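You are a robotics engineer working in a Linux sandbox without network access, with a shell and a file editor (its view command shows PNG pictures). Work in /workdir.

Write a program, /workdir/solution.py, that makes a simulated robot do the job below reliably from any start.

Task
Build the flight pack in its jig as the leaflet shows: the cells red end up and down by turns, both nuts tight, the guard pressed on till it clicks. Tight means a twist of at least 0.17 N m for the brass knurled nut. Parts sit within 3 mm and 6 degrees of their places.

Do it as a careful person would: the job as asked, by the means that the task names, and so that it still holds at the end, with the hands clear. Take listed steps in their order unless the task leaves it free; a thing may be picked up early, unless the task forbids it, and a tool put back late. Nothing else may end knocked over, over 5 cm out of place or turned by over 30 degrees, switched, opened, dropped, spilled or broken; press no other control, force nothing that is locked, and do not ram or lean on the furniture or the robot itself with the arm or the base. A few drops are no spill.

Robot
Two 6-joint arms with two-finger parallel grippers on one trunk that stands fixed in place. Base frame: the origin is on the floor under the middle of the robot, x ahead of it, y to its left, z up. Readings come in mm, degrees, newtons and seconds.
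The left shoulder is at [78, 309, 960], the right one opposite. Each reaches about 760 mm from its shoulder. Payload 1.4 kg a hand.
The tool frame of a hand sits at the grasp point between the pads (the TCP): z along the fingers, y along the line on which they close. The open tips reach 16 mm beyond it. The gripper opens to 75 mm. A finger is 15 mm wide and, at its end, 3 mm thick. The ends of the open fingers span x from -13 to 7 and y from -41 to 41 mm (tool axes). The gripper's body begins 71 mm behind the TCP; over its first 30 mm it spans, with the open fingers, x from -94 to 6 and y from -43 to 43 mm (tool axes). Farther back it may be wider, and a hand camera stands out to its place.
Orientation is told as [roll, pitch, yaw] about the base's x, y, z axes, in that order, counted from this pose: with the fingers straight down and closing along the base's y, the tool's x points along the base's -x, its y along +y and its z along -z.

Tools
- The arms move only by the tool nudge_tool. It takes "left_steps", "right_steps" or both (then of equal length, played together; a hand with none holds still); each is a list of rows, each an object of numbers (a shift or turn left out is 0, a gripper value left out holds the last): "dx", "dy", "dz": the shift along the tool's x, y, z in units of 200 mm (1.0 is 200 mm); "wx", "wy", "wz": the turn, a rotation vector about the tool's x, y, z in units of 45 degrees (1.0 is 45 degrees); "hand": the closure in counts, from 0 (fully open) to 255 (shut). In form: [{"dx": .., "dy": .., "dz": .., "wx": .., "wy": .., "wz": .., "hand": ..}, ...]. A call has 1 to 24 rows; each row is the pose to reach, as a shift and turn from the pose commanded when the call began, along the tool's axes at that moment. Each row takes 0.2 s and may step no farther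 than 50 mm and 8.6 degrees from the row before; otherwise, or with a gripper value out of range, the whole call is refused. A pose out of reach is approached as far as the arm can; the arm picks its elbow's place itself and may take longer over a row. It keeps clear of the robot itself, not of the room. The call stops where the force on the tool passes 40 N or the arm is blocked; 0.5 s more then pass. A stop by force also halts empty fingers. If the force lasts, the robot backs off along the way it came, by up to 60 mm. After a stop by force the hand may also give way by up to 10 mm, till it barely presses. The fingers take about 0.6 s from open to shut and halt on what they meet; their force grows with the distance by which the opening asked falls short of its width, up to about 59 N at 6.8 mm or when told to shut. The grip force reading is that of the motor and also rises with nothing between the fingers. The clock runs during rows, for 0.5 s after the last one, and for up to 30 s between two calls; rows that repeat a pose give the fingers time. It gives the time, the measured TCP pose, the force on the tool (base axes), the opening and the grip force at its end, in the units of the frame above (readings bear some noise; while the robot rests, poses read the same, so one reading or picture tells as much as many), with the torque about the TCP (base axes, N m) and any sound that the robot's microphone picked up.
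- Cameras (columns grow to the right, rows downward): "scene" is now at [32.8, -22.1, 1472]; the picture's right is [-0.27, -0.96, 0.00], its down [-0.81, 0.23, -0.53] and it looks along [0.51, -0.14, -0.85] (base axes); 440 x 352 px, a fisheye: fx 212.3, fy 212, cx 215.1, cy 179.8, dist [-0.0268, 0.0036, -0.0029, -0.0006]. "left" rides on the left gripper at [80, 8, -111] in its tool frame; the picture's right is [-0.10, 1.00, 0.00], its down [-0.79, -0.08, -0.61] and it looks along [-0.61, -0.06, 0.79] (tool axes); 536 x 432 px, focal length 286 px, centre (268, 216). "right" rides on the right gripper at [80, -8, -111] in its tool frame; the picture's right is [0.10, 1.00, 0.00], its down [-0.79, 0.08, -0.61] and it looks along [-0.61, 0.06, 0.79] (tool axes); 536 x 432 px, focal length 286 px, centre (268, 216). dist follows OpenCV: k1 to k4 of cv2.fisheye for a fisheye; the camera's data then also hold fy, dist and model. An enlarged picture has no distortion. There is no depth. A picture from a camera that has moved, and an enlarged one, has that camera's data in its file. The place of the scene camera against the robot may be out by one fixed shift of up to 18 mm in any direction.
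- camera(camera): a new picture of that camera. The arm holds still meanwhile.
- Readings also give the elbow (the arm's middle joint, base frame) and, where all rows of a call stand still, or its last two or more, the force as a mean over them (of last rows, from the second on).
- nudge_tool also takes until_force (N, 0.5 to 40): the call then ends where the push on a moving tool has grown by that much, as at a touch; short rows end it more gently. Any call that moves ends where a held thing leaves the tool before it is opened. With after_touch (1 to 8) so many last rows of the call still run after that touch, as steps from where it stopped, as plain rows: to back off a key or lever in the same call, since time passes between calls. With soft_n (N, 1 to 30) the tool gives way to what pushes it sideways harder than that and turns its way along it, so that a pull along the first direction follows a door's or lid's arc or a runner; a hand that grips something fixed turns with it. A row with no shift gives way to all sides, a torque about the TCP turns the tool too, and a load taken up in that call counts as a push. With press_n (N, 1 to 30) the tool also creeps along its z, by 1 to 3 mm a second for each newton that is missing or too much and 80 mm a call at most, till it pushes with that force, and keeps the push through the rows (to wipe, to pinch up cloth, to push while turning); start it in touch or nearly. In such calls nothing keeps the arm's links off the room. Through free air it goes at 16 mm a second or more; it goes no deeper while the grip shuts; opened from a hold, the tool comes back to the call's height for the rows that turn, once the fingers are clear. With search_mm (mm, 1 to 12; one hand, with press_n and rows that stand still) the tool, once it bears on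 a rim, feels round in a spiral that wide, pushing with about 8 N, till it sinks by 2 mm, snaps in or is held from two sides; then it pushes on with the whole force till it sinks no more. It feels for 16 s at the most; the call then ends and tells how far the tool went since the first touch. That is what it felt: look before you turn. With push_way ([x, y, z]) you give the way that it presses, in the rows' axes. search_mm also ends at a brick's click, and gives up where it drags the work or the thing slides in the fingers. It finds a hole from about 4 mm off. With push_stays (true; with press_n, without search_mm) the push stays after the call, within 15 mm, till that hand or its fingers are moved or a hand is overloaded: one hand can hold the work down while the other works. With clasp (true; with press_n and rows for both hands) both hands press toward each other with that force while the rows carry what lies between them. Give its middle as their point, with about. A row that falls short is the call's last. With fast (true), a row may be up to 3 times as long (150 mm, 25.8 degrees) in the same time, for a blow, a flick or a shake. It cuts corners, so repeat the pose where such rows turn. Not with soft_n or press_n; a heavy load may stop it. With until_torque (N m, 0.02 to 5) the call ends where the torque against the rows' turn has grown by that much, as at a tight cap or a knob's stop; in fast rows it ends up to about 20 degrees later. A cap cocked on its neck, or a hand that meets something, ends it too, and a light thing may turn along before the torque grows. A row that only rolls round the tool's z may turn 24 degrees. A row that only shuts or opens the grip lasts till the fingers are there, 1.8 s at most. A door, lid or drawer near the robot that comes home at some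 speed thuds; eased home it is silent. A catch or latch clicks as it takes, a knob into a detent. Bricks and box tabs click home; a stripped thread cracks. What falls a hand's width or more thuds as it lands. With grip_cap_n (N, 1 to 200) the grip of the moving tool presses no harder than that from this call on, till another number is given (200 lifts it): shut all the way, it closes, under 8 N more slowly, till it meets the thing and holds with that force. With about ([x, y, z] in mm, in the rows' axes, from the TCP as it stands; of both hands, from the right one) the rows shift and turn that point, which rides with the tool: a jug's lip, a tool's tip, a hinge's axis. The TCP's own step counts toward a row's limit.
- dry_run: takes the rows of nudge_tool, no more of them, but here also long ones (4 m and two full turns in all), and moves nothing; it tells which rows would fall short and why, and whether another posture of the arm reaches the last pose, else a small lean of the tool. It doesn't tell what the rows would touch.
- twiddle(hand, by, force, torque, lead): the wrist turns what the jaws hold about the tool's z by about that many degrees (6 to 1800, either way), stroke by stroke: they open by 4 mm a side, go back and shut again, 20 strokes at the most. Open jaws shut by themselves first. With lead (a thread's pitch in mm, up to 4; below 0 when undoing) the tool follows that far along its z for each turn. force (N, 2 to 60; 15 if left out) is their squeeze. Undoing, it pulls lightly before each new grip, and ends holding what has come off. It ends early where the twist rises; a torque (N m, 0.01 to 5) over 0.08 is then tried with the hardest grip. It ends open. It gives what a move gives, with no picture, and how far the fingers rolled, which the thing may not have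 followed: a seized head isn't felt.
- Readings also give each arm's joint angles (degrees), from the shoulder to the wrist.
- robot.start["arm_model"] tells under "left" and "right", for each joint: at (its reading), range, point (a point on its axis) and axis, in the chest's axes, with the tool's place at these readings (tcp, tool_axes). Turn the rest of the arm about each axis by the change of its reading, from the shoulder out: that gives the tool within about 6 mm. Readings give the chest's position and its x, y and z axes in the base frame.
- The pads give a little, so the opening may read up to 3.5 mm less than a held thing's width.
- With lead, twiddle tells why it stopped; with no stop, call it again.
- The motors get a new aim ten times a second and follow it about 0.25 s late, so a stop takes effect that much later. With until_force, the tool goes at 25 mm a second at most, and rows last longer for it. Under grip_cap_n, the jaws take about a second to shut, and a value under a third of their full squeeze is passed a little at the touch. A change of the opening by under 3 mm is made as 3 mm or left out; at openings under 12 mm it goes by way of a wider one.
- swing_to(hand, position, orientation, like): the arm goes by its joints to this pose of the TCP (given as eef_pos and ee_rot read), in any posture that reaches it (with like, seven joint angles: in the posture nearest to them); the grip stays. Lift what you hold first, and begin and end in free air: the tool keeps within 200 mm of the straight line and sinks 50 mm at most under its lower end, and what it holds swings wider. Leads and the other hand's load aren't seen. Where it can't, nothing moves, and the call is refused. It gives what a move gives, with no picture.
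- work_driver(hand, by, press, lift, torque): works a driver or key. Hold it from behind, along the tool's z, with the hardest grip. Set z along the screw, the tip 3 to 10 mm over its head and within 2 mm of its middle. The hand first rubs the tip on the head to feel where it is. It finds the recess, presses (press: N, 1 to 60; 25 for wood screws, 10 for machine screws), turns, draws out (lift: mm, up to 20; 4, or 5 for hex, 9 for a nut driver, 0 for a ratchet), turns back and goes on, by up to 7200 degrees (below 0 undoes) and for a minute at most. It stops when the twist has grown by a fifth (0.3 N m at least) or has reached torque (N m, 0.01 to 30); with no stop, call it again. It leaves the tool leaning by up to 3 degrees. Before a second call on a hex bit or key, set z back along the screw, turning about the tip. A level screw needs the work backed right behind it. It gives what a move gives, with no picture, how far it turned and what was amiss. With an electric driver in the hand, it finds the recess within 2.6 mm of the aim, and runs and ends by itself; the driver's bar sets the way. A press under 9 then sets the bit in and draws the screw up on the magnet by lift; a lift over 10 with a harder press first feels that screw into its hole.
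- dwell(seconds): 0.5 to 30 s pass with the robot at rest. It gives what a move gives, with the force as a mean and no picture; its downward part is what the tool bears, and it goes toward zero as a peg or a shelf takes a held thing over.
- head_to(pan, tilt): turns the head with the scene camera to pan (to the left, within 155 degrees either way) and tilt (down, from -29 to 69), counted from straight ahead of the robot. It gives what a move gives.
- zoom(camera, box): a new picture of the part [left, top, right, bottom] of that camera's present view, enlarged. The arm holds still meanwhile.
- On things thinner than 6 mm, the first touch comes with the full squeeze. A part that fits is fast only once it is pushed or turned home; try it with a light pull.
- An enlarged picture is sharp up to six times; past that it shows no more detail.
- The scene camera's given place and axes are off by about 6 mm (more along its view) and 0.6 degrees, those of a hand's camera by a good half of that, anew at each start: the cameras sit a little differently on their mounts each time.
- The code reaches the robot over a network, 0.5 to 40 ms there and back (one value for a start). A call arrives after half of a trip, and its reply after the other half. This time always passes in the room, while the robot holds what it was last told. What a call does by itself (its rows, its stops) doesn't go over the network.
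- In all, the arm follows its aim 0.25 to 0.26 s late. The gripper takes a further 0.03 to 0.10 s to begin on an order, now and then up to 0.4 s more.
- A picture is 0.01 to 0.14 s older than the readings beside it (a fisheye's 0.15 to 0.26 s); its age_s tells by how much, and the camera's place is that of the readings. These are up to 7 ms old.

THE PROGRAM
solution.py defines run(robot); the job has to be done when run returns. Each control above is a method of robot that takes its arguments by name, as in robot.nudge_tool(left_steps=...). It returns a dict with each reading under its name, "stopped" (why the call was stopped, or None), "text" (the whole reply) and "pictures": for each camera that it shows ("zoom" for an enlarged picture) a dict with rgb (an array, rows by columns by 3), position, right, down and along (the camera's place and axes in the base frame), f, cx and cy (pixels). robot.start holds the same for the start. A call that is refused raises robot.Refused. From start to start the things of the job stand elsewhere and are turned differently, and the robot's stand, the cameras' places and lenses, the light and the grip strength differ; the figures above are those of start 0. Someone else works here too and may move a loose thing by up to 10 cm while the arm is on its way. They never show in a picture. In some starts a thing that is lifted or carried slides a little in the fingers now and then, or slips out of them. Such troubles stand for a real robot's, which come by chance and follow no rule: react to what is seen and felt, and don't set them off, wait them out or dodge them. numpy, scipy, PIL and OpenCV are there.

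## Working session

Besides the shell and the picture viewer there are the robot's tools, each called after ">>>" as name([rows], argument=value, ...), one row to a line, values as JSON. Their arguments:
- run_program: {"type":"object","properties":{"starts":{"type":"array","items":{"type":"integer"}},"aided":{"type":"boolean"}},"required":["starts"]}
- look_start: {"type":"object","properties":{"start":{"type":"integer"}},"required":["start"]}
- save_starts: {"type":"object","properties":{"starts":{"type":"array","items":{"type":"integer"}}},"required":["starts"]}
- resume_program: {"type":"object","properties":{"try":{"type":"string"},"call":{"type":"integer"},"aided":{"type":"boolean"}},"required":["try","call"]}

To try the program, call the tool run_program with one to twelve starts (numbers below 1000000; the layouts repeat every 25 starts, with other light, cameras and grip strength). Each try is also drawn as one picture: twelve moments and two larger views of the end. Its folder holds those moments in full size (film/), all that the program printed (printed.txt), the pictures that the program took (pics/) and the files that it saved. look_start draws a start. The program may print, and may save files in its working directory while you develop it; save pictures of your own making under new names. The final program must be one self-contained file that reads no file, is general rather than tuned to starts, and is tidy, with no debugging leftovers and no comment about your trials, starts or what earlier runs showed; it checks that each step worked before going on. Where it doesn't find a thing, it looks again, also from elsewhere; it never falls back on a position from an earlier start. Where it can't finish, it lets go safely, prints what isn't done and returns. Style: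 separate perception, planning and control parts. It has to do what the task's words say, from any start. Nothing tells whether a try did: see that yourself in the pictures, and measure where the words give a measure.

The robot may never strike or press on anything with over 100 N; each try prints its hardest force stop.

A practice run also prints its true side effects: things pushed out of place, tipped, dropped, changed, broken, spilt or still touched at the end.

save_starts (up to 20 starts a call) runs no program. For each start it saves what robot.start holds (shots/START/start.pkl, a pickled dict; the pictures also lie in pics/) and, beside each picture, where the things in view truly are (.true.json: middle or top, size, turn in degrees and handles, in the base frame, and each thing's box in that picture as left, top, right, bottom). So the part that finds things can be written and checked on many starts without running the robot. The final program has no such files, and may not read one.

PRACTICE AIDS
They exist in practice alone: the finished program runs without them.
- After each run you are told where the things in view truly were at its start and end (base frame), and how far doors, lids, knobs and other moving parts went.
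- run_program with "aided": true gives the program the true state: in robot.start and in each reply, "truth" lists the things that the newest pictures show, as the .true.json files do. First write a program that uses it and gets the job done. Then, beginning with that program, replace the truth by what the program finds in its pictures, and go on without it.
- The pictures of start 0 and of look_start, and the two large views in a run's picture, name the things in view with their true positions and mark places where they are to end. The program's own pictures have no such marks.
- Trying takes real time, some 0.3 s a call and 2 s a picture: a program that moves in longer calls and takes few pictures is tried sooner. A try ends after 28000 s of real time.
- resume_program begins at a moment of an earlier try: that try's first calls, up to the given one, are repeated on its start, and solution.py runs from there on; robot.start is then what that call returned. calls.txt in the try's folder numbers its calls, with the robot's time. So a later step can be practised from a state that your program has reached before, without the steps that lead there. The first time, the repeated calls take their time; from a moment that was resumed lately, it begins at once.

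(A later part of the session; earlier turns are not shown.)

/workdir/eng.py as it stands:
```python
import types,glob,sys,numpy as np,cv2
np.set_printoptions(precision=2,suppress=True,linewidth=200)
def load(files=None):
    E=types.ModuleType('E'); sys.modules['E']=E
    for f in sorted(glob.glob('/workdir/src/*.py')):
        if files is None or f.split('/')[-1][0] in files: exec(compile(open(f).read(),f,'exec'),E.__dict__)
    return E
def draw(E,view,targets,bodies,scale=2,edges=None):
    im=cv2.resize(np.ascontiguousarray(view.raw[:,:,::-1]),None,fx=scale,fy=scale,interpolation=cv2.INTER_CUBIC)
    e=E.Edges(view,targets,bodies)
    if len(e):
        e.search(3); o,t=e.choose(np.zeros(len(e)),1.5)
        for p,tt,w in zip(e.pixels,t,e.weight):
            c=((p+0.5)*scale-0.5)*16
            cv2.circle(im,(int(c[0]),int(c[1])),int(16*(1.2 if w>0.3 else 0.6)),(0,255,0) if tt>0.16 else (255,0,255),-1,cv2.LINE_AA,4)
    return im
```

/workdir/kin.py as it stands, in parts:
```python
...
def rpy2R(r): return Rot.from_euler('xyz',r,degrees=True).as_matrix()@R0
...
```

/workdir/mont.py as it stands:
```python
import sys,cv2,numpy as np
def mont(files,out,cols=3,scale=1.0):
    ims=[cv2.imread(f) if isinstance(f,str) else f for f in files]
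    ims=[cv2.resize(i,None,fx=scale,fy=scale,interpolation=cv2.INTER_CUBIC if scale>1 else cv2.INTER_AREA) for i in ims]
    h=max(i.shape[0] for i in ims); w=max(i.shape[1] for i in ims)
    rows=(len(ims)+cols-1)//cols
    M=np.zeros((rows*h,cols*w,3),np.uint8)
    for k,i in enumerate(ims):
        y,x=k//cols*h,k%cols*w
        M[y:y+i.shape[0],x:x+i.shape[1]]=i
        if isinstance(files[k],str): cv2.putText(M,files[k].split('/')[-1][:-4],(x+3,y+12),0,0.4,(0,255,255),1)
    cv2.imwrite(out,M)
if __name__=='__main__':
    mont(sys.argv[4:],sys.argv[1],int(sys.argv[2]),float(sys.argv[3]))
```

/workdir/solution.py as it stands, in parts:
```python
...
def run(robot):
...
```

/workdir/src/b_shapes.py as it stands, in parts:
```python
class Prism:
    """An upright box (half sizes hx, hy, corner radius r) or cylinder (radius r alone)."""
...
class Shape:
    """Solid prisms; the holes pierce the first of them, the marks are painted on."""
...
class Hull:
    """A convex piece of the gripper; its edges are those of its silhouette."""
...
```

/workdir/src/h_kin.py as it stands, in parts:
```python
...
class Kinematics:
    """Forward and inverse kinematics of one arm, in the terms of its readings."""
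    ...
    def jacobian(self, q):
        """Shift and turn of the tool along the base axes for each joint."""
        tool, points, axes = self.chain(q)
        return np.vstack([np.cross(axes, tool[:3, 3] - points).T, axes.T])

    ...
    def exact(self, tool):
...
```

```bash
cd /workdir; cat fing2.py; python3 -c "
import pickle
d=pickle.load(open('cal2.pkl','rb')); print(type(d)); 
P=d if isinstance(d,dict) else d[0]
print({k:round(float(v),2) for k,v in P.items()})"; ls runs runs/008_start1 runs/008_start1/pics | head -120; cat solution.py
```

```text
import eng,pickle,numpy as np,cv2
from kin import rpy2R
from mont import mont
from scipy.optimize import least_squares
E=eng.load('abce')
# silhouette chains, (x,t,z): outer front edge and inner back edge
names=['tipf','tipo','ok','o2','tipb','b1','b2']
X=np.array([[5,0,16],[5,2,16],[6,7.5,-9],[11,21,-57],[-5,0,16],[-20,0,-9],[-45,0,-40]],float)
segs=[(0,1),(1,2),(2,3),(0,4),(4,5),(5,6)]
data=[]
def add(p,last,h,key):
    T=E.inverse(E.pose(last[h+'_eef_pos'],rpy2R(last[h+'_ee_rot'])))@E.camera_pose(p)
    data.append([p,T,last[h+'_width'],key])
start,log=pickle.load(open('runs/009_start1/log.pkl','rb'))
for n,k,r in log[:20]:
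    if 'left_eef_pos' in r: last=r
    for c,p in r['pictures'].items(): add(p,last,'left',(1,'left'))
for s in range(20):
    d=pickle.load(open(f'shots/{s}/start.pkl','rb'))
    for h in('left','right'):
        if (s,h)!=(1,'left'): add(d['pictures'][h],d,h,(s,h))
keys=sorted({d[3] for d in data}); C=np.zeros((len(keys),6))
def pts(X,w):
    P=[];T=[];S=[]
    for sg in(-1,1):
        Y=X*[1,sg,1]+[0,sg*w/2,0]
        for k,(i,j) in enumerate(segs):
            if w<30 and k>=3: continue
            a=np.linspace(0.12,0.88,10) if k else np.array([.5,.5])
            P.append(Y[i]+a[:,None]*(Y[j]-Y[i])); T.append(np.tile(Y[j]-Y[i],(len(a),1))); S+= [sg*(1 if k<3 else -1)]*len(a)
    return np.vstack(P),E.unit(np.vstack(T)),np.array(S)
def pr(d,c,P):
    p,T=d[0],d[1]; l=E.apply(E.inverse(E.nudged(T,c)),P); return np.array([p['cx'],p['cy']])-.5+p['f']*l[:,:2]/l[:,2:]
mask=np.ones_like(X,bool); mask[[0,4,5,6],1]=False; mask[0]=False; mask[[1,4],2]=False; mask[[3,5,6],2]=False
def mk(v):
    Y=X.copy(); Y[mask]=v; Y[0,0]=Y[1,0]; return Y
v=X[mask].copy(); v0=v.copy()
for reach in(9,7,4,3,2,2):
    M=[]
    for d in data:
        P,T,S=pts(mk(v),d[2]); c=C[keys.index(d[3])]; u=pr(d,c,P); n=E.unit(pr(d,c,P+T*.1)-u)[:,::-1]*(1,-1)*S[:,None]
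        R=reach*max(1,d[0]['f']/286/1.5)
        st=np.arange(-R,R+.01,.25); g=cv2.GaussianBlur(d[0]['rgb'].astype(np.float32).mean(2),(0,0),0.7)
        L=lambda o:cv2.remap(g,(u[:,None]+n[:,None]*(st[:,None]+o)).astype(np.float32),None,cv2.INTER_CUBIC)
        gr=(L(.75)-L(-.75))*(L(-2.5)<70); k=gr.argmax(1); ok=(gr.max(1)>20)&(u>4).all(1)&(u<[530,426]).all(1)
        M.append((u+n*st[k][:,None],n,ok))
    def f(z):
        v=z[:len(v0)]; C=z[len(v0):].reshape(-1,6); Y=mk(v)
        r=[(((pr(d,C[keys.index(d[3])],pts(Y,d[2])[0])-m)*n).sum(1)*ok)/max(1,d[0]['f']/286/2) for d,(m,n,ok) in zip(data,M)]
        return np.concatenate(r+[(v-v0)/10,(C/E.spread(2,.35)).ravel()*.5])
    z=np.r_[v,C.ravel()]
    for it in range(3):
        r=f(z); J=np.array([(f(z+np.eye(len(z))[i]*1e-4)-r)/1e-4 for i in range(len(z))]).T if it==0 else J
        w=1/(1+(r/(reach/4))**2); w[-len(z):]=1
        z=z-np.linalg.solve((J.T*w)@J,(J.T*w)@r)
    v=z[:len(v0)]; C=z[len(v0):].reshape(-1,6); print(reach,np.median(np.abs(r[r!=0])))
print(mk(v)); print(C[:,:3].std(0),C[:,3:].std(0)/E.DEG, C[:,:3].mean(0)); print(C[:,:3][:8])
ims=[]
for d in [data[i] for i in(0,2,3,5,9,16)]:
    im=d[0]['rgb'][:,:,::-1].copy()
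    for u in pr(d,C[keys.index(d[3])],pts(mk(v),d[2])[0]): cv2.circle(im,(int(u[0]*16),int(u[1]*16)),18,(0,255,0),-1,cv2.LINE_AA,4)
    ims.append(im)
mont(ims,'/tmp/m.png',3)
<class 'tuple'>
{'hl': 84.0, 'hw': 13.53, 'cr': 3.0, 'pitch': 21.51, 'post': 75.01, 'sh_h': 23.84, 'sh_floor': 4.02, 'pocket': 9.56, 'sl_r': 4.42, 'sl_z': 54.52, 'post_r': 2.49, 'post_z': 93.0, 'disc': 4.92, 'mk_h': 6.1, 'mk_z0': 11.57, 'mk_z1': 21.99, 'sp_h': 9.77, 'sp_hole': 9.74, 'sp_end': 2.83, 'bd_h': 1.79, 'bd_end': 2.87, 'cn_x': 25.99, 'cn_hx': 10.53, 'cn_hy': 6.59, 'cn_z': 12.0, 'pl_hx': 7.82, 'pl_hy': 3.99, 'pl_z': 19.21, 'cn_r': 1.5, 'st_y': -9.31, 'st_hy': 1.7, 'st_hx': 17.13, 'st_p': 43.05, 'cv_h': 9.65, 'cv_end': 2.71, 'w_hx': 11.64, 'w_hy': 7.64, 'j_hx': 109.81, 'j_hy': 33.99, 'j_z': 5.48, 'f_hx': 93.97, 'f_hy': 24.02, 'f_z': 14.53, 'f_r': 4.0, 'n_hx': 84.57, 'n_hy': 14.11, 'r_x': -90.04, 'r_hx': 3.87, 'r_hy': 20.08, 'sc_x': 103.0, 'sc_r': 3.0, 'rs_x0': -91.99, 'rs_x1': -65.99, 'rs_z0': 5.76, 'rs_z1': 14.16, 'rk_hx': 74.0, 'rk_hy': 47.97, 'rk_z': 19.56, 'rk_hole': 10.12, 'cd_hx': 61.9, 'cd_hy': 19.96, 'cd_z': 3.36, 'cd_x': 50.09, 'cd_bx': 3.86, 'cd_by': 17.87, 'cd_bz': 13.34, 'c_r': 8.98, 'c_h': 64.28, 'c_sh': 63.85, 'c_band': 52.72, 'c_btn': 4.37, 'c_neg': 7.18, 'nt_r': 11.16, 'nt_h': 12.43, 'nt_hole': 2.71, 'g_hx': 10.41, 'g_hy': 6.62, 'g_h': 14.09, 'g_r': 2.0}
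runs:
002_start1
003_start0
004_start0
005_start0
006_start0
006_start1
006_start2
006_start3
006_start4
006_start5
006_start6
006_start7
006_start8
006_start9
007_start0
008_start1
009_start1
010_start1

runs/008_start1:
calls.txt
film
film.png
log.pkl
pics
printed.txt
solution.py

runs/008_start1/pics:
000_left.json
000_left.png
000_right.json
000_right.png
000_scene.json
000_scene.png
004_right.json
004_right.png
005_zoom.json
005_zoom.png
006_zoom.json
006_zoom.png
007_zoom.json
007_zoom.png
012_right.json
012_right.png
013_zoom.json
013_zoom.png
014_zoom.json
014_zoom.png
019_right.json
019_right.png
020_zoom.json
020_zoom.png
021_zoom.json
021_zoom.png
026_right.json
026_right.png
027_zoom.json
027_zoom.png
028_zoom.json
028_zoom.png
032_right.json
032_right.png
033_zoom.json
033_zoom.png
034_zoom.json
034_zoom.png
039_right.json
039_right.png
040_zoom.json
040_zoom.png
041_zoom.json
041_zoom.png
046_right.json
046_right.png
047_zoom.json
047_zoom.png
048_zoom.json
048_zoom.png
055_left.json
055_left.png
056_zoom.json
056_zoom.png
057_zoom.json
057_zoom.png
061_left.json
061_left.png
062_zoom.json
062_zoom.png
067_left.json
067_left.png
068_zoom.json
068_zoom.png
073_left.json
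073_left.png
074_zoom.json
074_zoom.png
075_zoom.json
075_zoom.png
import sys,time; sys.path.insert(0,'/workdir')
from dev import *
np.set_printoptions(precision=2,suppress=True,linewidth=200)
def run(robot):
    robot=Log(robot)
    h=H(robot,'right')
    h.swing([480,-150,900],[0,-15,20])
    qc=h.arm.ik(h.p,h.R)[0]
    h.goq(qc,hold=5)
    for d in [3,3,2,1,0,-1,-1.2,-1.4,-1.6,-1.8,-2,-2,0,1,1.1,1.2,1.3,1.4,1.5,1.6]:
        r=h.goq(qc+np.radians(d),hold=5)
        print(d,r['time_s'],d-np.degrees(h.q()-qc),r['right_mean force'])
    for k in range(4):
        h.goq(qc+np.radians(-2 if k%2 else 3))
        for i in range(4):
            r=h.goq(qc+np.radians(-2 if k%2 else 3)); print('t',r['time_s'],(-2 if k%2 else 3)-np.degrees(h.q()-qc))
    robot.save()
```

View /workdir/start0/pics/000_scene.png

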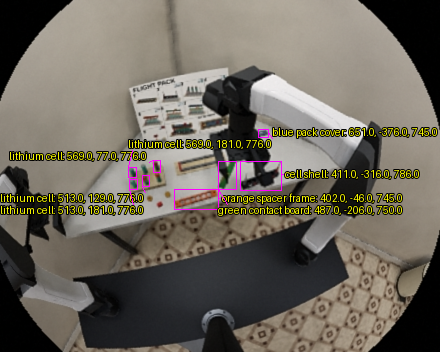

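View /workdir/start0/pics/000_right.png

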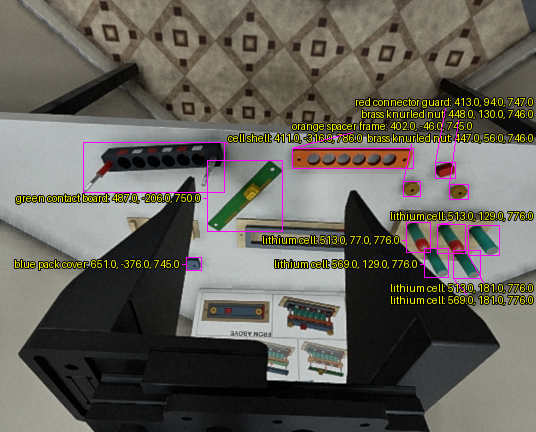

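```bash
cd /workdir; cat mont.py; cat ortho.py; python3 - <<'E'
import pickle,cv2,numpy as np
from mont import mont
ims=[]
for s in (2,6,9):
    L=pickle.load(open(f'runs/006_start{s}/survey.pkl','rb'))
    ims+=[p['rgb'][:,:,::-1] for p in L[1:]]
mont(ims,'/tmp/m.png',3)
E
```

```text
import sys,cv2,numpy as np
def mont(files,out,cols=3,scale=1.0):
    ims=[cv2.imread(f) if isinstance(f,str) else f for f in files]
    ims=[cv2.resize(i,None,fx=scale,fy=scale,interpolation=cv2.INTER_CUBIC if scale>1 else cv2.INTER_AREA) for i in ims]
    h=max(i.shape[0] for i in ims); w=max(i.shape[1] for i in ims)
    rows=(len(ims)+cols-1)//cols
    M=np.zeros((rows*h,cols*w,3),np.uint8)
    for k,i in enumerate(ims):
        y,x=k//cols*h,k%cols*w
        M[y:y+i.shape[0],x:x+i.shape[1]]=i
        if isinstance(files[k],str): cv2.putText(M,files[k].split('/')[-1][:-4],(x+3,y+12),0,0.4,(0,255,255),1)
    cv2.imwrite(out,M)
if __name__=='__main__':
    mont(sys.argv[4:],sys.argv[1],int(sys.argv[2]),float(sys.argv[3]))
import numpy as np, cv2, pickle, sys
from mont import mont
def ortho(pics,z=745,x0=300,x1=780,y0=-520,y1=520,res=1.0):
    xs=np.arange(x1,x0,-res); ys=np.arange(y1,y0,-res)
    X,Y=np.meshgrid(xs,ys,indexing='ij'); P=np.stack([X,Y,np.full_like(X,z)],-1)
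    out=np.zeros(X.shape+(3,),np.uint8); best=np.zeros(X.shape)
    for p in pics:
        d=P-p['position']; zz=d@p['along']
        u=(p['cx']+p['f']*(d@p['right'])/zz-0.5).astype(np.float32); v=(p['cy']+p['f']*(d@p['down'])/zz-0.5).astype(np.float32)
        h,w=p['rgb'].shape[:2]
        m=np.minimum(np.minimum(u,w-1-u),np.minimum(v,h-1-v))
        im=cv2.remap(p['rgb'],u,v,cv2.INTER_LINEAR)
        k=m>best; out[k]=im[k]; best[k]=m[k]
    return out
if __name__=='__main__':
    ims=[]
    for d in sys.argv[1:]:
        o=ortho(pickle.load(open(d+'/survey.pkl','rb'))[1:],res=1.1,x0=320,x1=740)[:,:,::-1].copy()
        cv2.putText(o,d,(5,15),0,0.5,(0,255,255),1); ims.append(o)
    mont(ims,'/tmp/m.png',2)
```

View /tmp/m.png

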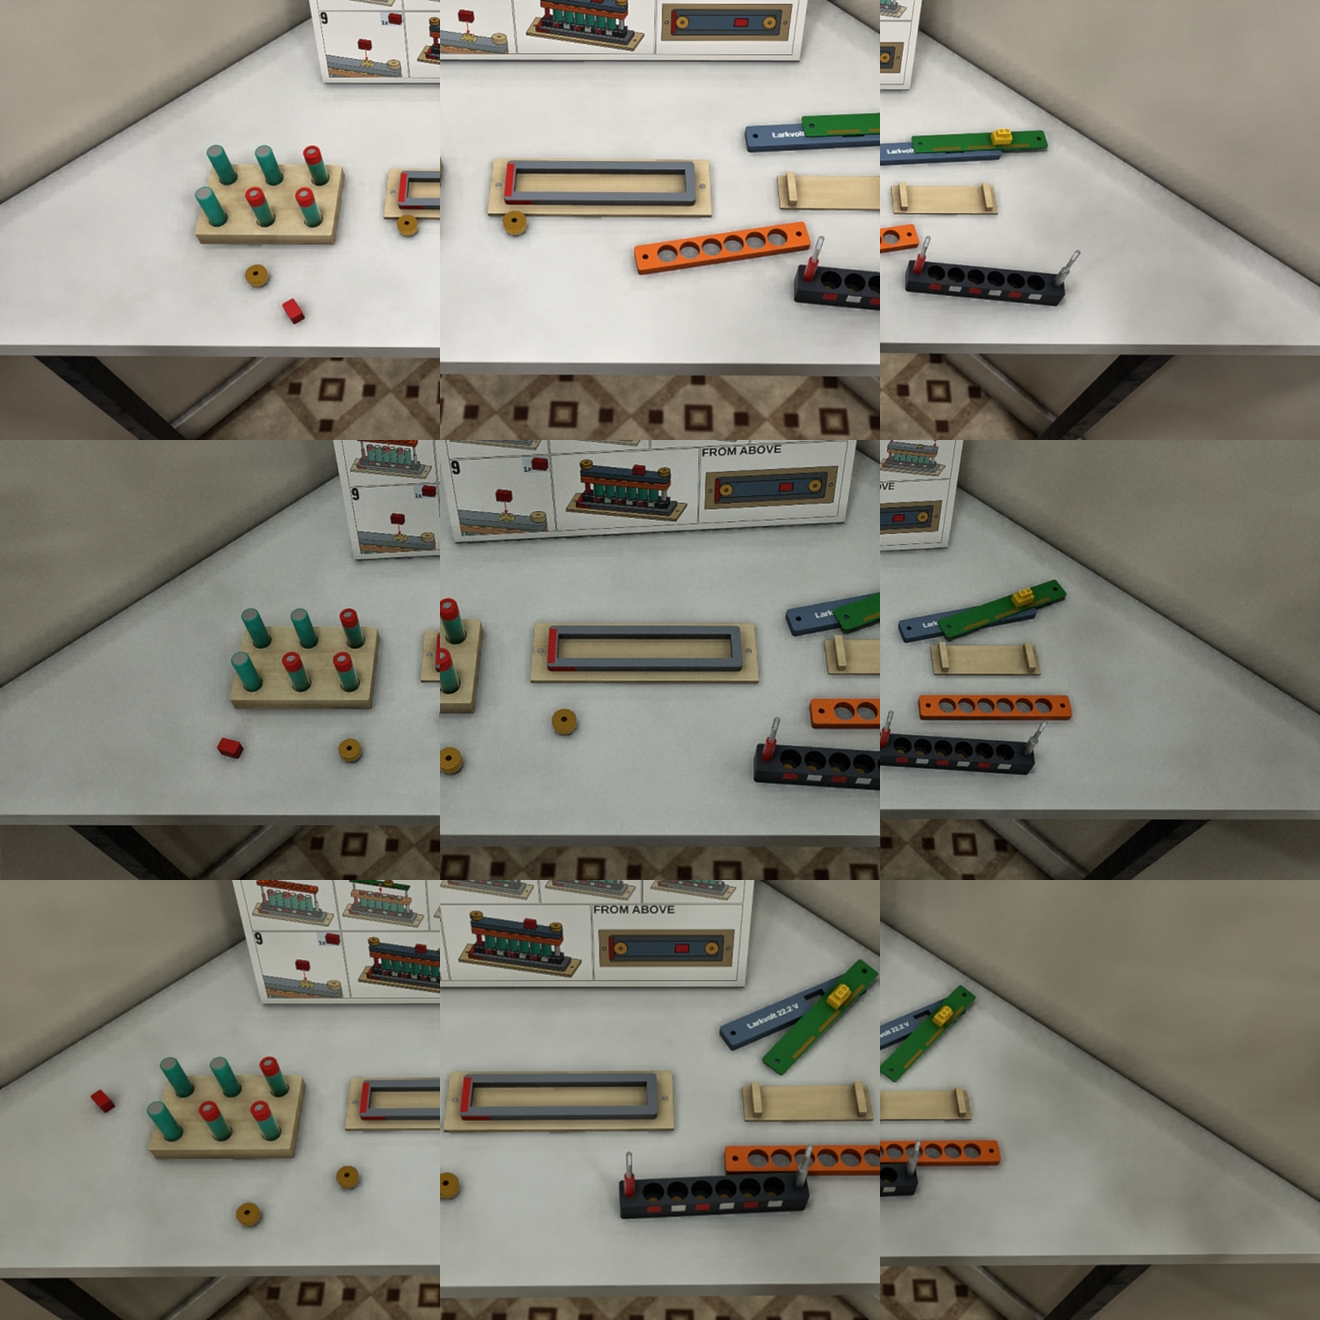

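```bash
cd /workdir; ls runs/008_start1/pics/*.png | tr '\n' ' '; python3 mont.py /tmp/m.png 3 1 runs/008_start1/pics/0{56,57,62,68,74,75}_zoom.png runs/008_start1/pics/0{27,33,40}_zoom.png
```

```text
runs/008_start1/pics/000_left.png runs/008_start1/pics/000_right.png runs/008_start1/pics/000_scene.png runs/008_start1/pics/004_right.png runs/008_start1/pics/005_zoom.png runs/008_start1/pics/006_zoom.png runs/008_start1/pics/007_zoom.png runs/008_start1/pics/012_right.png runs/008_start1/pics/013_zoom.png runs/008_start1/pics/014_zoom.png runs/008_start1/pics/019_right.png runs/008_start1/pics/020_zoom.png runs/008_start1/pics/021_zoom.png runs/008_start1/pics/026_right.png runs/008_start1/pics/027_zoom.png runs/008_start1/pics/028_zoom.png runs/008_start1/pics/032_right.png runs/008_start1/pics/033_zoom.png runs/008_start1/pics/034_zoom.png runs/008_start1/pics/039_right.png runs/008_start1/pics/040_zoom.png runs/008_start1/pics/041_zoom.png runs/008_start1/pics/046_right.png runs/008_start1/pics/047_zoom.png runs/008_start1/pics/048_zoom.png runs/008_start1/pics/055_left.png runs/008_start1/pics/056_zoom.png runs/008_start1/pics/057_zoom.png runs/008_start1/pics/061_left.png runs/008_start1/pics/062_zoom.png runs/008_start1/pics/067_left.png runs/008_start1/pics/068_zoom.png runs/008_start1/pics/073_left.png runs/008_start1/pics/074_zoom.png runs/008_start1/pics/075_zoom.png 
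```

View /tmp/m.png

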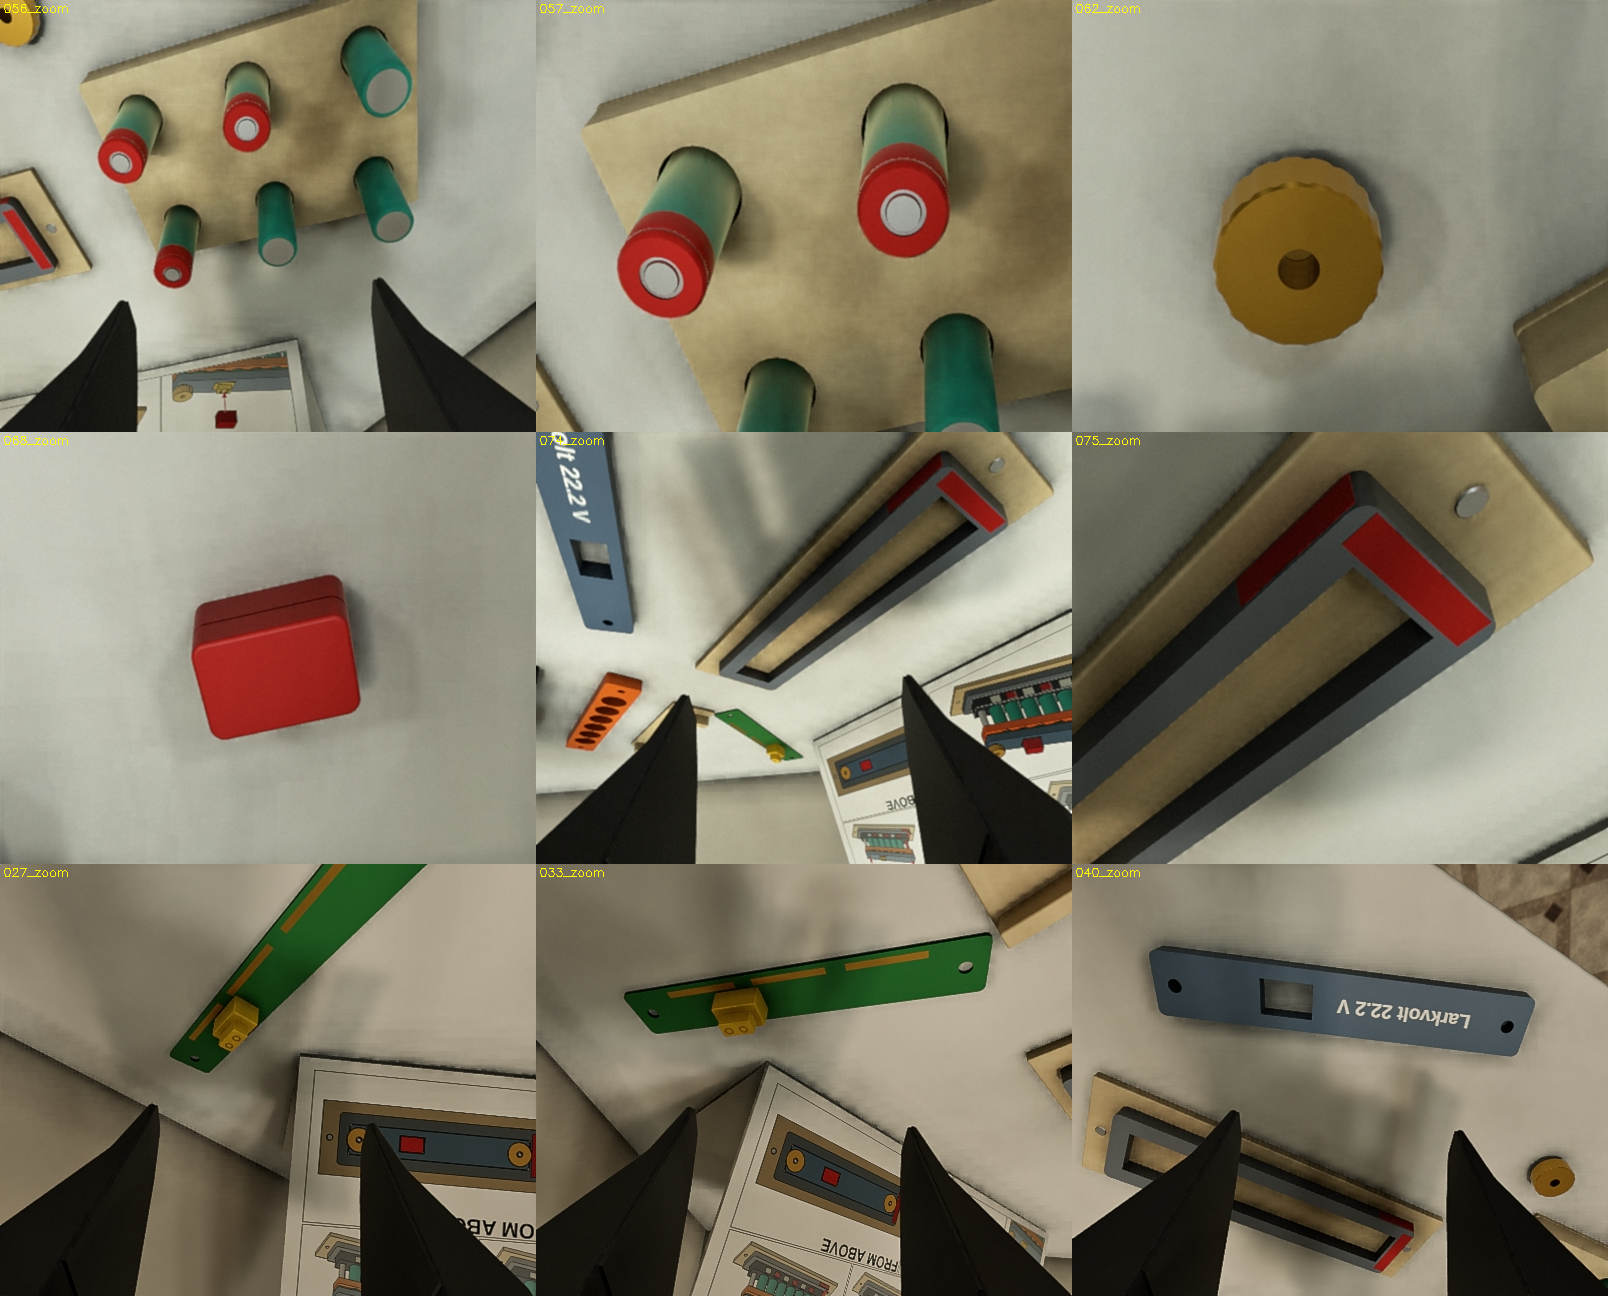

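```bash
cd /workdir; cat > stiff.py <<'E'
import eng,pickle,numpy as np
from kin import rpy2R
E=eng.load('abceh')
for run,h in(('010_start1','right'),('009_start1','left'),('008_start1','right')):
    start,log=pickle.load(open(f'runs/{run}/log.pkl','rb'))
    K=E.Kinematics(start,h)
    cmd=E.pose(start[h+'_eef_pos'],rpy2R(start[h+'_ee_rot']))
    L=[];T=[]
    for n,k,r in log:
        if n=='swing_to' and k['hand']==h: cmd=E.pose(k['position'],rpy2R(k['orientation']))
        if n=='nudge_tool' and h+'_steps' in k:
            w=k[h+'_steps'][-1]; cmd=E.nudged(cmd,np.r_[[w.get(a,0)*200 for a in('dx','dy','dz')],[w.get(a,0)*np.pi/4 for a in('wx','wy','wz')]])
            q=K.exact(E.pose(r[h+'_eef_pos'],rpy2R(r[h+'_ee_rot']))); qc=K.exact(cmd)
            J=K.jacobian(q); F=np.r_[np.array(r.get(h+'_mean force',r[h+'_contact_force']))/1000,r[h+'_ft_torque']]
            L.append((qc-q)/E.DEG); T.append(J.T@F)
    L=np.array(L);T=np.array(T)
    print(run,len(L))
    if run[:3]=='010':
        for l,t in zip(L,T): print(l,t)
    for i in range(6):
        a=np.polyfit(L[:,i]*E.DEG,T[:,i],1); print(i,a,np.std(np.polyval(a,L[:,i]*E.DEG)-T[:,i]),np.std(T[:,i]))
print(log[3][2]['text'])
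E
python3 stiff.py
```

```text
010_start1 41
[ 0.38  0.34 -1.07 -0.37 -0.03 -0.5 ] [-0.11  0.42  0.77  0.55  0.03  0.02]
[0.32 1.   0.15 0.66 0.52 0.55] [-0.02 -0.3  -0.09  0.08 -0.02 -0.05]
[0.33 1.03 0.09 0.7  0.52 0.56] [-0.12 -0.26 -0.16  0.01  0.06 -0.02]
[-0.35 -0.01 -0.78 -0.29 -0.37 -0.32] [ 0.06  0.1   0.24  0.2   0.   -0.01]
[-0.3  -0.99 -0.35 -0.6  -0.63 -0.67] [ 0.11  0.23  0.12 -0.02  0.03  0.02]
[-0.34 -1.83 -0.86 -0.42 -0.77 -0.72] [ 0.1   0.44  0.24 -0.04 -0.03  0.02]
[-0.45 -1.98 -0.08 -0.85 -0.56 -0.86] [ 0.18  0.43  0.17 -0.08 -0.04  0.05]
[-0.62 -2.14  0.25 -1.01 -0.77 -0.74] [ 0.16  0.48  0.25 -0.02 -0.08  0.03]
[-0.36 -1.97  0.01 -0.66 -0.49 -0.41] [ 0.13  0.29 -0.14 -0.31 -0.03  0.07]
[-0.49 -1.97 -0.1  -0.65 -0.66 -0.55] [ 0.13  0.37 -0.03 -0.23 -0.05  0.08]
[-0.37 -1.15 -0.3  -0.09 -0.42 -0.46] [ 0.11 -0.12 -0.59 -0.52 -0.02  0.02]
[-0.47 -1.41 -0.34 -0.39 -0.58 -0.56] [ 0.2   0.09 -0.4  -0.45 -0.06  0.05]
[-0.45 -1.31 -0.46 -0.27 -0.57 -0.54] [ 0.07  0.06 -0.44 -0.48 -0.01  0.04]
[ 0.25  0.6  -0.13  1.02  0.56  0.52] [-0.15 -0.3  -0.6  -0.44  0.04 -0.01]
[ 0.24  1.51 -0.3   0.79  0.76  0.46] [-0.18 -0.42 -0.3  -0.08  0.06 -0.05]
[ 0.3   1.64 -0.36  0.52  0.7   0.33] [-0.16 -0.14  0.16  0.24  0.07 -0.04]
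[ 0.27  1.77 -0.36  0.68  0.5   0.39] [-0.13 -0.19 -0.05  0.08  0.04 -0.03]
[ 0.36  1.33 -0.19  0.45  0.44  0.2 ] [-0.11  0.05  0.41  0.36  0.01 -0.02]
[ 0.32  1.42 -0.15  0.61  0.51  0.16] [-0.   -0.27 -0.17 -0.03  0.02 -0.03]
[0.33 1.44 0.02 0.63 0.43 0.36] [-0.07 -0.32 -0.08  0.11  0.02 -0.03]
[0.35 1.25 0.05 0.79 0.52 0.38] [-0.12 -0.23  0.04  0.17  0.03 -0.04]
[-0.08  1.72 -0.34  0.94  0.67  0.35] [-0.15 -0.13  0.14  0.22  0.05 -0.03]
[-0.12  1.63 -0.37  0.65  0.48  0.31] [-0.14 -0.14  0.2   0.28  0.05 -0.04]
[-0.12  1.62 -0.38  0.67  0.48  0.31] [-0.13 -0.08  0.29  0.32  0.03 -0.04]
[-0.12  1.62 -0.38  0.67  0.48  0.31] [-0.21 -0.08  0.32  0.37  0.05  0.  ]
[-0.13  1.64 -0.44  0.7   0.48  0.31] [-0.08 -0.12  0.3   0.35  0.05 -0.  ]
[ 0.03 -1.6  -0.05 -1.07 -1.03 -0.65] [ 0.24  0.1   0.16  0.13 -0.08  0.07]
[ 0.03 -1.64  0.03 -0.93 -0.6  -0.27] [ 0.1   0.59  0.46  0.15 -0.04  0.03]
[ 0.02 -1.67  0.1  -0.97 -0.6  -0.28] [0.08 0.55 0.44 0.15 0.03 0.01]
[ 0.02 -1.67  0.12 -0.99 -0.6  -0.28] [ 0.08  0.5   0.39  0.12 -0.05  0.03]
[ 0.02 -1.69  0.18 -1.03 -0.6  -0.28] [0.01 0.44 0.34 0.11 0.02 0.03]
[0.59 1.42 0.11 0.73 1.21 1.31] [-0.5   0.24  0.3   0.17  0.18 -0.08]
[0.58 1.35 0.02 0.57 0.86 0.91] [-0.19 -0.31 -0.19 -0.02  0.07 -0.04]
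[ 0.58  1.37 -0.03  0.6   0.86  0.9 ] [ 0.01 -0.29 -0.2  -0.05  0.01 -0.04]
[ 0.57  1.39 -0.07  0.62  0.86  0.9 ] [ 0.01 -0.28 -0.18 -0.04 -0.   -0.02]
[ 0.57  1.39 -0.08  0.64  0.86  0.9 ] [-0.05 -0.27 -0.16 -0.    0.   -0.02]
[ 0.   -1.41 -0.69 -0.73 -1.01 -0.58] [-0.19  0.05 -0.17 -0.18  0.05  0.04]
[ 0.07 -1.38 -0.74 -0.53 -0.49 -0.23] [ 0.03  0.36  0.14 -0.04 -0.06  0.05]
[ 0.07 -1.38 -0.72 -0.55 -0.49 -0.23] [ 0.16  0.39  0.21  0.01 -0.08  0.02]
[ 0.07 -1.4  -0.66 -0.58 -0.49 -0.23] [-0.02  0.32  0.1  -0.08  0.03  0.04]
[ 0.08 -1.32 -0.78 -0.44 -0.49 -0.23] [ 0.12  0.46  0.27  0.02 -0.02  0.04]
0 [-14.55  -0.01] 0.11863771078135422 0.14616672256614263
1 [-9.55  0.06] 0.17662625890882727 0.3034967568496352
2 [-9.29  0.02] 0.28890965691650905 0.29364617078438404
3 [3.77 0.03] 0.23046354048198983 0.23496147992636632
4 [3.03 0.01] 0.03781941531432202 0.05082968861445329
5 [-3.49  0.  ] 0.0205813665646904 0.039252553161934996
009_start1 10
0 [-12.98   0.08] 0.07750871645280047 0.07829927509710544
1 [15.18 -0.32] 0.052841737716813206 0.0799641988759137
2 [-36.97  -0.23] 0.23984568976566029 0.28448577609021
3 [-14.48   0.05] 0.04019231429115467 0.10368744740579745
4 [ 4.27 -0.04] 0.03864453978087229 0.06459770140476133
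5 [-4.81  0.01] 0.025388029952700612 0.05864862634003253
008_start1 22
0 [-2.74  0.05] 0.21730439134841584 0.21769410937875353
1 [1.19 0.12] 0.347656083128138 0.34852980473434764
2 [-15.75   0.09] 0.3514826087371364 0.5007258277539303
3 [2.76 0.15] 0.3802323225380916 0.39013307910222556
4 [ 2.21 -0.02] 0.07831344282907458 0.08247367712901253
5 [-2.91 -0.  ] 0.026770477860983397 0.04943321196257454
taken
```

```bash
cd /workdir; cat dump_true.py; ls shots/2 shots/2/pics runs/006_start2; python3 - <<'E'
import json,pickle
d=json.load(open('shots/2/pics/000_scene.true.json')) if True else None
print(json.dumps(d)[:1500])
L=pickle.load(open('runs/006_start2/survey.pkl','rb'))
for p in L[:2]: print({k:v for k,v in p.items() if k!='rgb'})
for s in range(0,20,3):
    d=pickle.load(open(f'shots/{s}/start.pkl','rb')); p=d['pictures']['scene']; print(p['position'],p['f'],p['cx'],p['cy'],p['dist'],d['pictures']['left']['f'],d['head pan, tilt'],d['left_eef_pos'],d['right_eef_pos'])
E
```

```text
import json,glob,pickle,sys
for s in range(25):
    th={}
    fs=glob.glob(f'shots/{s}/pics/*.true.json')
    if not fs: continue
    for f in fs:
        for t in json.load(open(f))['things']:
            th[(t['name'],tuple(t['centre']))]=t
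    d=pickle.load(open(f'shots/{s}/start.pkl','rb'))
    print('== start',s,'L',d['left_eef_pos'],'R',d['right_eef_pos'],'head',d['head pan, tilt'])
    for k in sorted(th):
        t=th[k]; print('   ',t['name'],t['centre'],t['size'],t['yaw'],t['tilt'],t['foot_top_z'],{a:b for a,b in t.items() if a not in('name','centre','size','yaw','tilt','foot_top_z','box')})
runs/006_start2:
calls.txt
film
film.png
pics
printed.txt
solution.py
survey.pkl

shots/2:
pics
start.pkl

shots/2/pics:
000_left.json
000_left.png
000_left.true.json
000_right.json
000_right.png
000_right.true.json
000_scene.json
000_scene.png
000_scene.true.json
{"time_s": 0.0, "things": [{"name": "cell shell", "centre": [438.0, -232.0, 786.0], "size": [168.0, 27.0, 93.0], "yaw": -96.0, "tilt": 0, "foot_top_z": [740.0, 833.0], "box": [282, 273, 333, 304]}, {"name": "lithium cell", "centre": [513.0, 271.0, 776.0], "size": [18.0, 18.0, 65.0], "yaw": -90.0, "tilt": 0, "foot_top_z": [744.0, 809.0]}, {"name": "lithium cell", "centre": [513.0, 323.0, 776.0], "size": [18.0, 18.0, 65.0], "yaw": -90.0, "tilt": 180, "foot_top_z": [744.0, 809.0]}, {"name": "lithium cell", "centre": [569.0, 219.0, 776.0], "size": [18.0, 18.0, 65.0], "yaw": -90.0, "tilt": 0, "foot_top_z": [744.0, 809.0]}, {"name": "lithium cell", "centre": [569.0, 323.0, 776.0], "size": [18.0, 18.0, 65.0], "yaw": -90.0, "tilt": 180, "foot_top_z": [744.0, 809.0]}, {"name": "lithium cell", "centre": [513.0, 219.0, 776.0], "size": [18.0, 18.0, 65.0], "yaw": -90.0, "tilt": 0, "foot_top_z": [744.0, 809.0]}, {"name": "lithium cell", "centre": [569.0, 271.0, 776.0], "size": [18.0, 18.0, 65.0], "yaw": -90.0, "tilt": 180, "foot_top_z": [744.0, 809.0]}, {"name": "orange spacer frame", "centre": [489.0, -83.0, 745.0], "size": [168.0, 27.0, 10.0], "yaw": -80.0, "tilt":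 0, "foot_top_z": [740.0, 750.0], "box": [249, 267, 290, 281]}, {"name": "green contact board", "centre": [640.0, -257.0, 760.0], "size": [168.0, 27.0, 20.0], "yaw": -86.0, "tilt": 0, "foot_top_z": [750.0, 770.0]}, {"name": "blue pack cover", "centre": [628.0, -198.0, 745.0], "size": [168.0, 27.0, 10.0], "yaw": -86.0, "tilt": 0
{'position': array([3.5600e+01, 2.0000e-01, 1.4717e+03]), 'right': array([ 0.0022, -1.    ,  0.    ]), 'down': array([-0.8476, -0.0019, -0.5306]), 'along': array([ 0.5306,  0.0012, -0.8476]), 'f': 212.3, 'cx': 215.1, 'cy': 179.8, 'fy': 212.0, 'dist': array([-0.0268,  0.0036, -0.0029, -0.0006]), 'model': 'fisheye', 'age_s': 0.175}
{'position': array([3.5600e+01, 2.0000e-01, 1.4717e+03]), 'right': array([ 0.0022, -1.    ,  0.    ]), 'down': array([-0.8476, -0.0018, -0.5306]), 'along': array([ 0.5306,  0.0012, -0.8476]), 'f': 777.7, 'cx': 513.9, 'cy': 241.4, 'age_s': 0.171}
[  32.8  -22.1 1472. ] 212.3 215.1 179.8 [-0.0268  0.0036 -0.0029 -0.0006] 286.3 [-15.7, 57.8] [283.9, 429.9, 955.2] [291.3, -160.5, 1022.1]
[  38.3   11.4 1475.3] 212.3 215.1 179.8 [-0.0268  0.0036 -0.0029 -0.0006] 286.3 [7.7, 55.5] [324.1, 524.4, 957.1] [352.0, -176.8, 956.0]
[  35.2   16.6 1473. ] 212.3 215.1 179.8 [-0.0268  0.0036 -0.0029 -0.0006] 286.3 [11.6, 57.1] [301.4, 550.9, 957.7] [278.8, -441.4, 954.1]
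[  35.8   52.5 1490.8] 212.3 215.1 179.8 [-0.0268  0.0036 -0.0029 -0.0006] 286.3 [32.7, 45.8] [259.3, 585.5, 957.6] [269.5, -25.0, 956.4]
[  55.   -16.2 1499.1] 212.3 215.1 179.8 [-0.0268  0.0036 -0.0029 -0.0006] 286.3 [-9.1, 41.0] [275.7, 442.9, 991.0] [281.7, -177.4, 994.5]
[ 3.780e+01 -1.000e-01  1.474e+03] 212.3 215.1 179.8 [-0.0268  0.0036 -0.0029 -0.0006] 286.3 [-0.1, 56.4] [293.1, 557.4, 957.6] [322.0, -81.4, 956.4]
[  38.8  -14.4 1476.3] 212.3 215.1 179.8 [-0.0268  0.0036 -0.0029 -0.0006] 286.3 [-9.6, 54.9] [257.0, 470.3, 953.7] [258.4, -79.8, 982.3]
```

```bash
cd /workdir; cat > src/d_parts.py <<'E'
POSTS = (-75.0, 75.0)
POCKETS = [(i - 2.5) * 21.5 for i in range(6)]
RACK_HOLES = list(itertools.product((-52.0, 0.0, 52.0), (-28.0, 28.0)))
CONNECTOR_X = 26.0
POST_TOP = 93.0


def bar(material, height):
    return Prism(material, 0, height, hx=84, hy=13.5, r=3)


def post_holes(radius, height):
    return [Prism(None, 0, height, x=x, r=radius, sides=False) for x in POSTS]


def patch(material, z, **outline):
    return Prism(material, z - 0.1, z + 0.05, rims='t', sides=False, **outline)


# Each shape has its long axis along x, its red end toward -x and its underside at z = 0.
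SHAPES = dict(
    jig=Shape([Prism('grey', 5.5, 14.5, hx=94, hy=24, r=4), Prism('wood', 0, 5.5, hx=109.8, hy=34)],
              [Prism(None, 5.5, 14.5, hx=84.6, hy=14.1, sides=False)],
              [patch('red', 14.55, x=-90, hx=3.9, hy=20), Prism('red', 5.8, 14.1, x=-79, y=-24, hx=13, hy=0.1)]),
    rack=Shape([Prism('wood', 0, 19.6, hx=74, hy=48)],
               [Prism(None, 4, 19.6, x=x, y=y, r=10.1, rims='t', sides=False) for x, y in RACK_HOLES], step=4),
    stand=Shape([Prism('wood', 0, 3.4, hx=62, hy=20)] + [Prism('wood', 3.4, 13.4, x=x, hx=3.9, hy=17.9)
                                                         for x in (-50, 50)], step=4),
    shell=Shape([bar('black', 23.9)] + [Prism(m, 23.9, 54.5, x=x, r=4.45) for m, x in zip(('red', 'steel'), POSTS)]
                + [Prism('steel', 54.5, POST_TOP, x=x, r=2.5, rims='') for x in POSTS],
                [Prism(None, 4, 23.9, x=x, r=9.56, rims='t', sides=False) for x in POCKETS],
                [Prism(('red', 'white')[i % 2], 11.6, 22, x=x, y=y, hx=6.1, hy=0.1)
                 for i, x in enumerate(POCKETS) for y in (-13.5, 13.5)]
                + [patch('gold', 4.05, x=x, r=4.9) for x in POCKETS]),
    cell=Shape([Prism('teal', 0, 52.7, r=9), Prism('red', 52.7, 63.9, r=9, rims='t'),
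                Prism('steel', 63.9, 65, r=4.4, rims='t', sides=False)],
               marks=[Prism('steel', -0.05, 0.1, r=7.2, rims='b', sides=False)]),
    spacer=Shape([bar('orange', 9.8)],
                 [Prism(None, 0, 9.8, x=x, r=9.74, sides=False) for x in POCKETS] + post_holes(2.83, 9.8)),
    board=Shape([bar('green', 1.8), Prism('yellow', 1.8, 12, x=CONNECTOR_X, hx=10.5, hy=6.6, r=1.5, rims='b'),
                 Prism('yellow', 12, 19.4, x=CONNECTOR_X, hx=7.8, hy=4, r=1.5, rims='t')], post_holes(2.87, 1.8),
                [patch('copper', 1.8, x=x, y=-9.3, hx=17.1, hy=1.7) for x in (-43, 0, 43)]),
    cover=Shape([bar('blue', 9.7)],
                post_holes(2.72, 9.7) + [Prism(None, 0, 9.7, x=CONNECTOR_X, hx=11.64, hy=7.64, sides=False)]),
    nut=Shape([Prism('brass', 3, 12.4, r=11.15), Prism('brass', 0, 3, r=6, rims='', sides=False)],
              [Prism(None, 3, 12.4, r=2.7, rims='t', sides=False)], step=1.5),
    guard=Shape([Prism('red', 0, 14.1, hx=10.4, hy=6.6, r=2)], step=1.5))


def box_points(*spans):
    return list(itertools.product(*spans))


def finger_piece(sections, sign):
    """Sections give z, the front and back x, and the thickness at front and back."""
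    return Hull([(x, sign * t, z) for z, front, back, thick, thin in sections
                 for x, t in ((front, 0), (front, thick), (back, 0), (back, thin))])


FINGER_SECTIONS = [(16, 6.2, -5.8, 2.7, 2.2), (-12.8, 7.8, -26.5, 6.4, 2.5), (-67, 9.3, -61, 27.4, 8)]
FINGER_HULLS = {sign: [finger_piece(FINGER_SECTIONS[k:k + 2], sign) for k in (0, 1)] for sign in (-1, 1)}
PALM_HULLS = [
    Hull(box_points((-96, 10), (-46, 46), (-110, -67))),
    Hull(box_points((-84, -4), (-40, 40), (-235, -110))),
    Hull([(x, y, z) for x, z in ((64, -92), (100, -120), (80, -150), (0, -150), (0, -110)) for y in (-30, 30)])]


E
cat > t_hull.py <<'E'
import eng,pickle,numpy as np,cv2,glob
from kin import rpy2R
from mont import mont
E=eng.load('abcdeh')
start,log=pickle.load(open('runs/009_start1/log.pkl','rb'))
print(E.Kinematics(start,'left').wrist,vars(E.Kinematics(start,'left')))
for i,(n,k,r) in enumerate(log): print(i,n,str(k)[:60],list(r['pictures']))
E
python3 t_hull.py
```

```text
[ -44.04    0.   -166.36] {'zero': array([-0.61,  0.1 ,  1.83,  1.22,  1.58, -0.6 ]), 'limits': array([[-2.58,  3.02],
       [-1.54,  2.06],
       [ 0.03,  3.05],
       [-1.54,  1.54],
       [ 0.03,  3.11],
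       [-2.06,  2.06]]), 'points': array([[  59.78,  300.02,  919.2 ],
       [  76.18,  311.43,  960.1 ],
       [  97.27,  326.04, 1222.9 ],
       [ 302.91,  469.12, 1193.  ],
       [ 334.6 ,  491.23, 1118.6 ],
       [ 301.61,  468.72, 1083.7 ]]), 'axes': array([[ 0.  ,  0.  , -1.  ],
       [-0.57,  0.82,  0.  ],
       [-0.57,  0.82,  0.  ],
       [-0.57,  0.82,  0.  ],
       [ 0.82,  0.57, -0.01],
       [ 0.02, -0.  ,  1.  ]]), 'tool': array([[ -1.  ,  -0.01,  -0.02, 255.51],
       [ -0.01,   1.  ,   0.  , 468.6 ],
       [  0.02,   0.  ,  -1.  , 953.4 ],
       [  0.  ,   0.  ,   0.  ,   1.  ]]), 'base': array([ 59.78, 300.02, 919.2 ]), 'signs': array([-1.,  1.,  1.]), 'wrist': array([ -44.04,    0.  , -166.36]), 'shoulder': array([ 19.97, 960.1 ]), 'upper': np.float64(264.04962835466483), 'fore': np.float64(252.30038446104834), 'fore_angle': np.float64(1.3309198208703525), 'link': np.float64(73.96371883722281)}
0 nudge_tool {'left_steps': [{'dx': -0.061196129816705594, 'dy': -0.11631 []
1 nudge_tool {'left_steps': [{'dx': 0.0, 'dy': 0.0, 'dz': 0.0, 'wx': 0.0, []
2 camera {'camera': 'left'} ['left']
3 zoom {'camera': 'left', 'box': [160, 150, 380, 330]} ['zoom']
4 zoom {'camera': 'left', 'box': [130, 160, 230, 240]} ['zoom']
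5 zoom {'camera': 'left', 'box': [310, 150, 410, 230]} ['zoom']
6 nudge_tool {'left_steps': [{'dx': 0.0, 'dy': 0.0, 'dz': 0.0, 'wx': 0.0, []
7 camera {'camera': 'left'} ['left']
8 zoom {'camera': 'left', 'box': [160, 150, 380, 330]} ['zoom']
9 nudge_tool {'left_steps': [{'dx': 0.0, 'dy': 0.0, 'dz': 0.0, 'wx': 0.0, []
10 camera {'camera': 'left'} ['left']
11 zoom {'camera': 'left', 'box': [160, 150, 380, 330]} ['zoom']
12 nudge_tool {'left_steps': [{'dx': 0.0, 'dy': 0.0, 'dz': 0.0, 'wx': 0.0, []
13 camera {'camera': 'left'} ['left']
14 zoom {'camera': 'left', 'box': [160, 150, 380, 330]} ['zoom']
15 nudge_tool {'left_steps': [{'dx': 0.0, 'dy': 0.0, 'dz': 0.0, 'wx': 0.0, []
16 camera {'camera': 'left'} ['left']
17 zoom {'camera': 'left', 'box': [160, 150, 380, 330]} ['zoom']
18 zoom {'camera': 'left', 'box': [130, 160, 230, 240]} ['zoom']
19 zoom {'camera': 'left', 'box': [310, 150, 410, 230]} ['zoom']
20 nudge_tool {'right_steps': [{'dx': -0.1089236156533307, 'dy': 0.0337266 []
21 nudge_tool {'right_steps': [{'dx': -0.05000000000000001, 'dy': 3.574543 []
22 nudge_tool {'left_steps': [{'dx': 0.021650059075466244, 'dy': -0.068955 []
23 camera {'camera': 'left'} ['left']
24 zoom {'camera': 'left', 'box': [181, 185, 294, 297]} ['zoom']
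25 zoom {'camera': 'left', 'box': [118, 172, 368, 421]} ['zoom']
26 nudge_tool {'right_steps': [{'dx': 0.0, 'dy': 0.0, 'dz': 0.0, 'wx': -1. []
27 nudge_tool {'left_steps': [{'dx': 0.0, 'dy': 0.0, 'dz': 0.0, 'wx': 1.10 []
28 camera {'camera': 'left'} ['left']
29 zoom {'camera': 'left', 'box': [183, 184, 296, 297]} ['zoom']
30 zoom {'camera': 'left', 'box': [120, 171, 370, 421]} ['zoom']
31 nudge_tool {'right_steps': [{'dx': 0.0, 'dy': 0.0, 'dz': 0.0, 'wx': -5. []
32 nudge_tool {'left_steps': [{'dx': 0.0, 'dy': 0.0, 'dz': 0.0, 'wx': 1.33 []
33 camera {'camera': 'left'} ['left']
34 zoom {'camera': 'left', 'box': [183, 184, 296, 297]} ['zoom']
35 zoom {'camera': 'left', 'box': [121, 171, 370, 421]} ['zoom']
36 nudge_tool {'right_steps': [{'dx': 0.0, 'dy': 0.0, 'dz': 0.0, 'wx': 1.5 []
37 nudge_tool {'left_steps': [{'dx': 0.0, 'dy': 0.0, 'dz': 0.0, 'wx': 6.69 []
38 camera {'camera': 'left'} ['left']
39 zoom {'camera': 'left', 'box': [183, 183, 296, 296]} ['zoom']
40 zoom {'camera': 'left', 'box': [120, 171, 370, 420]} ['zoom']
```

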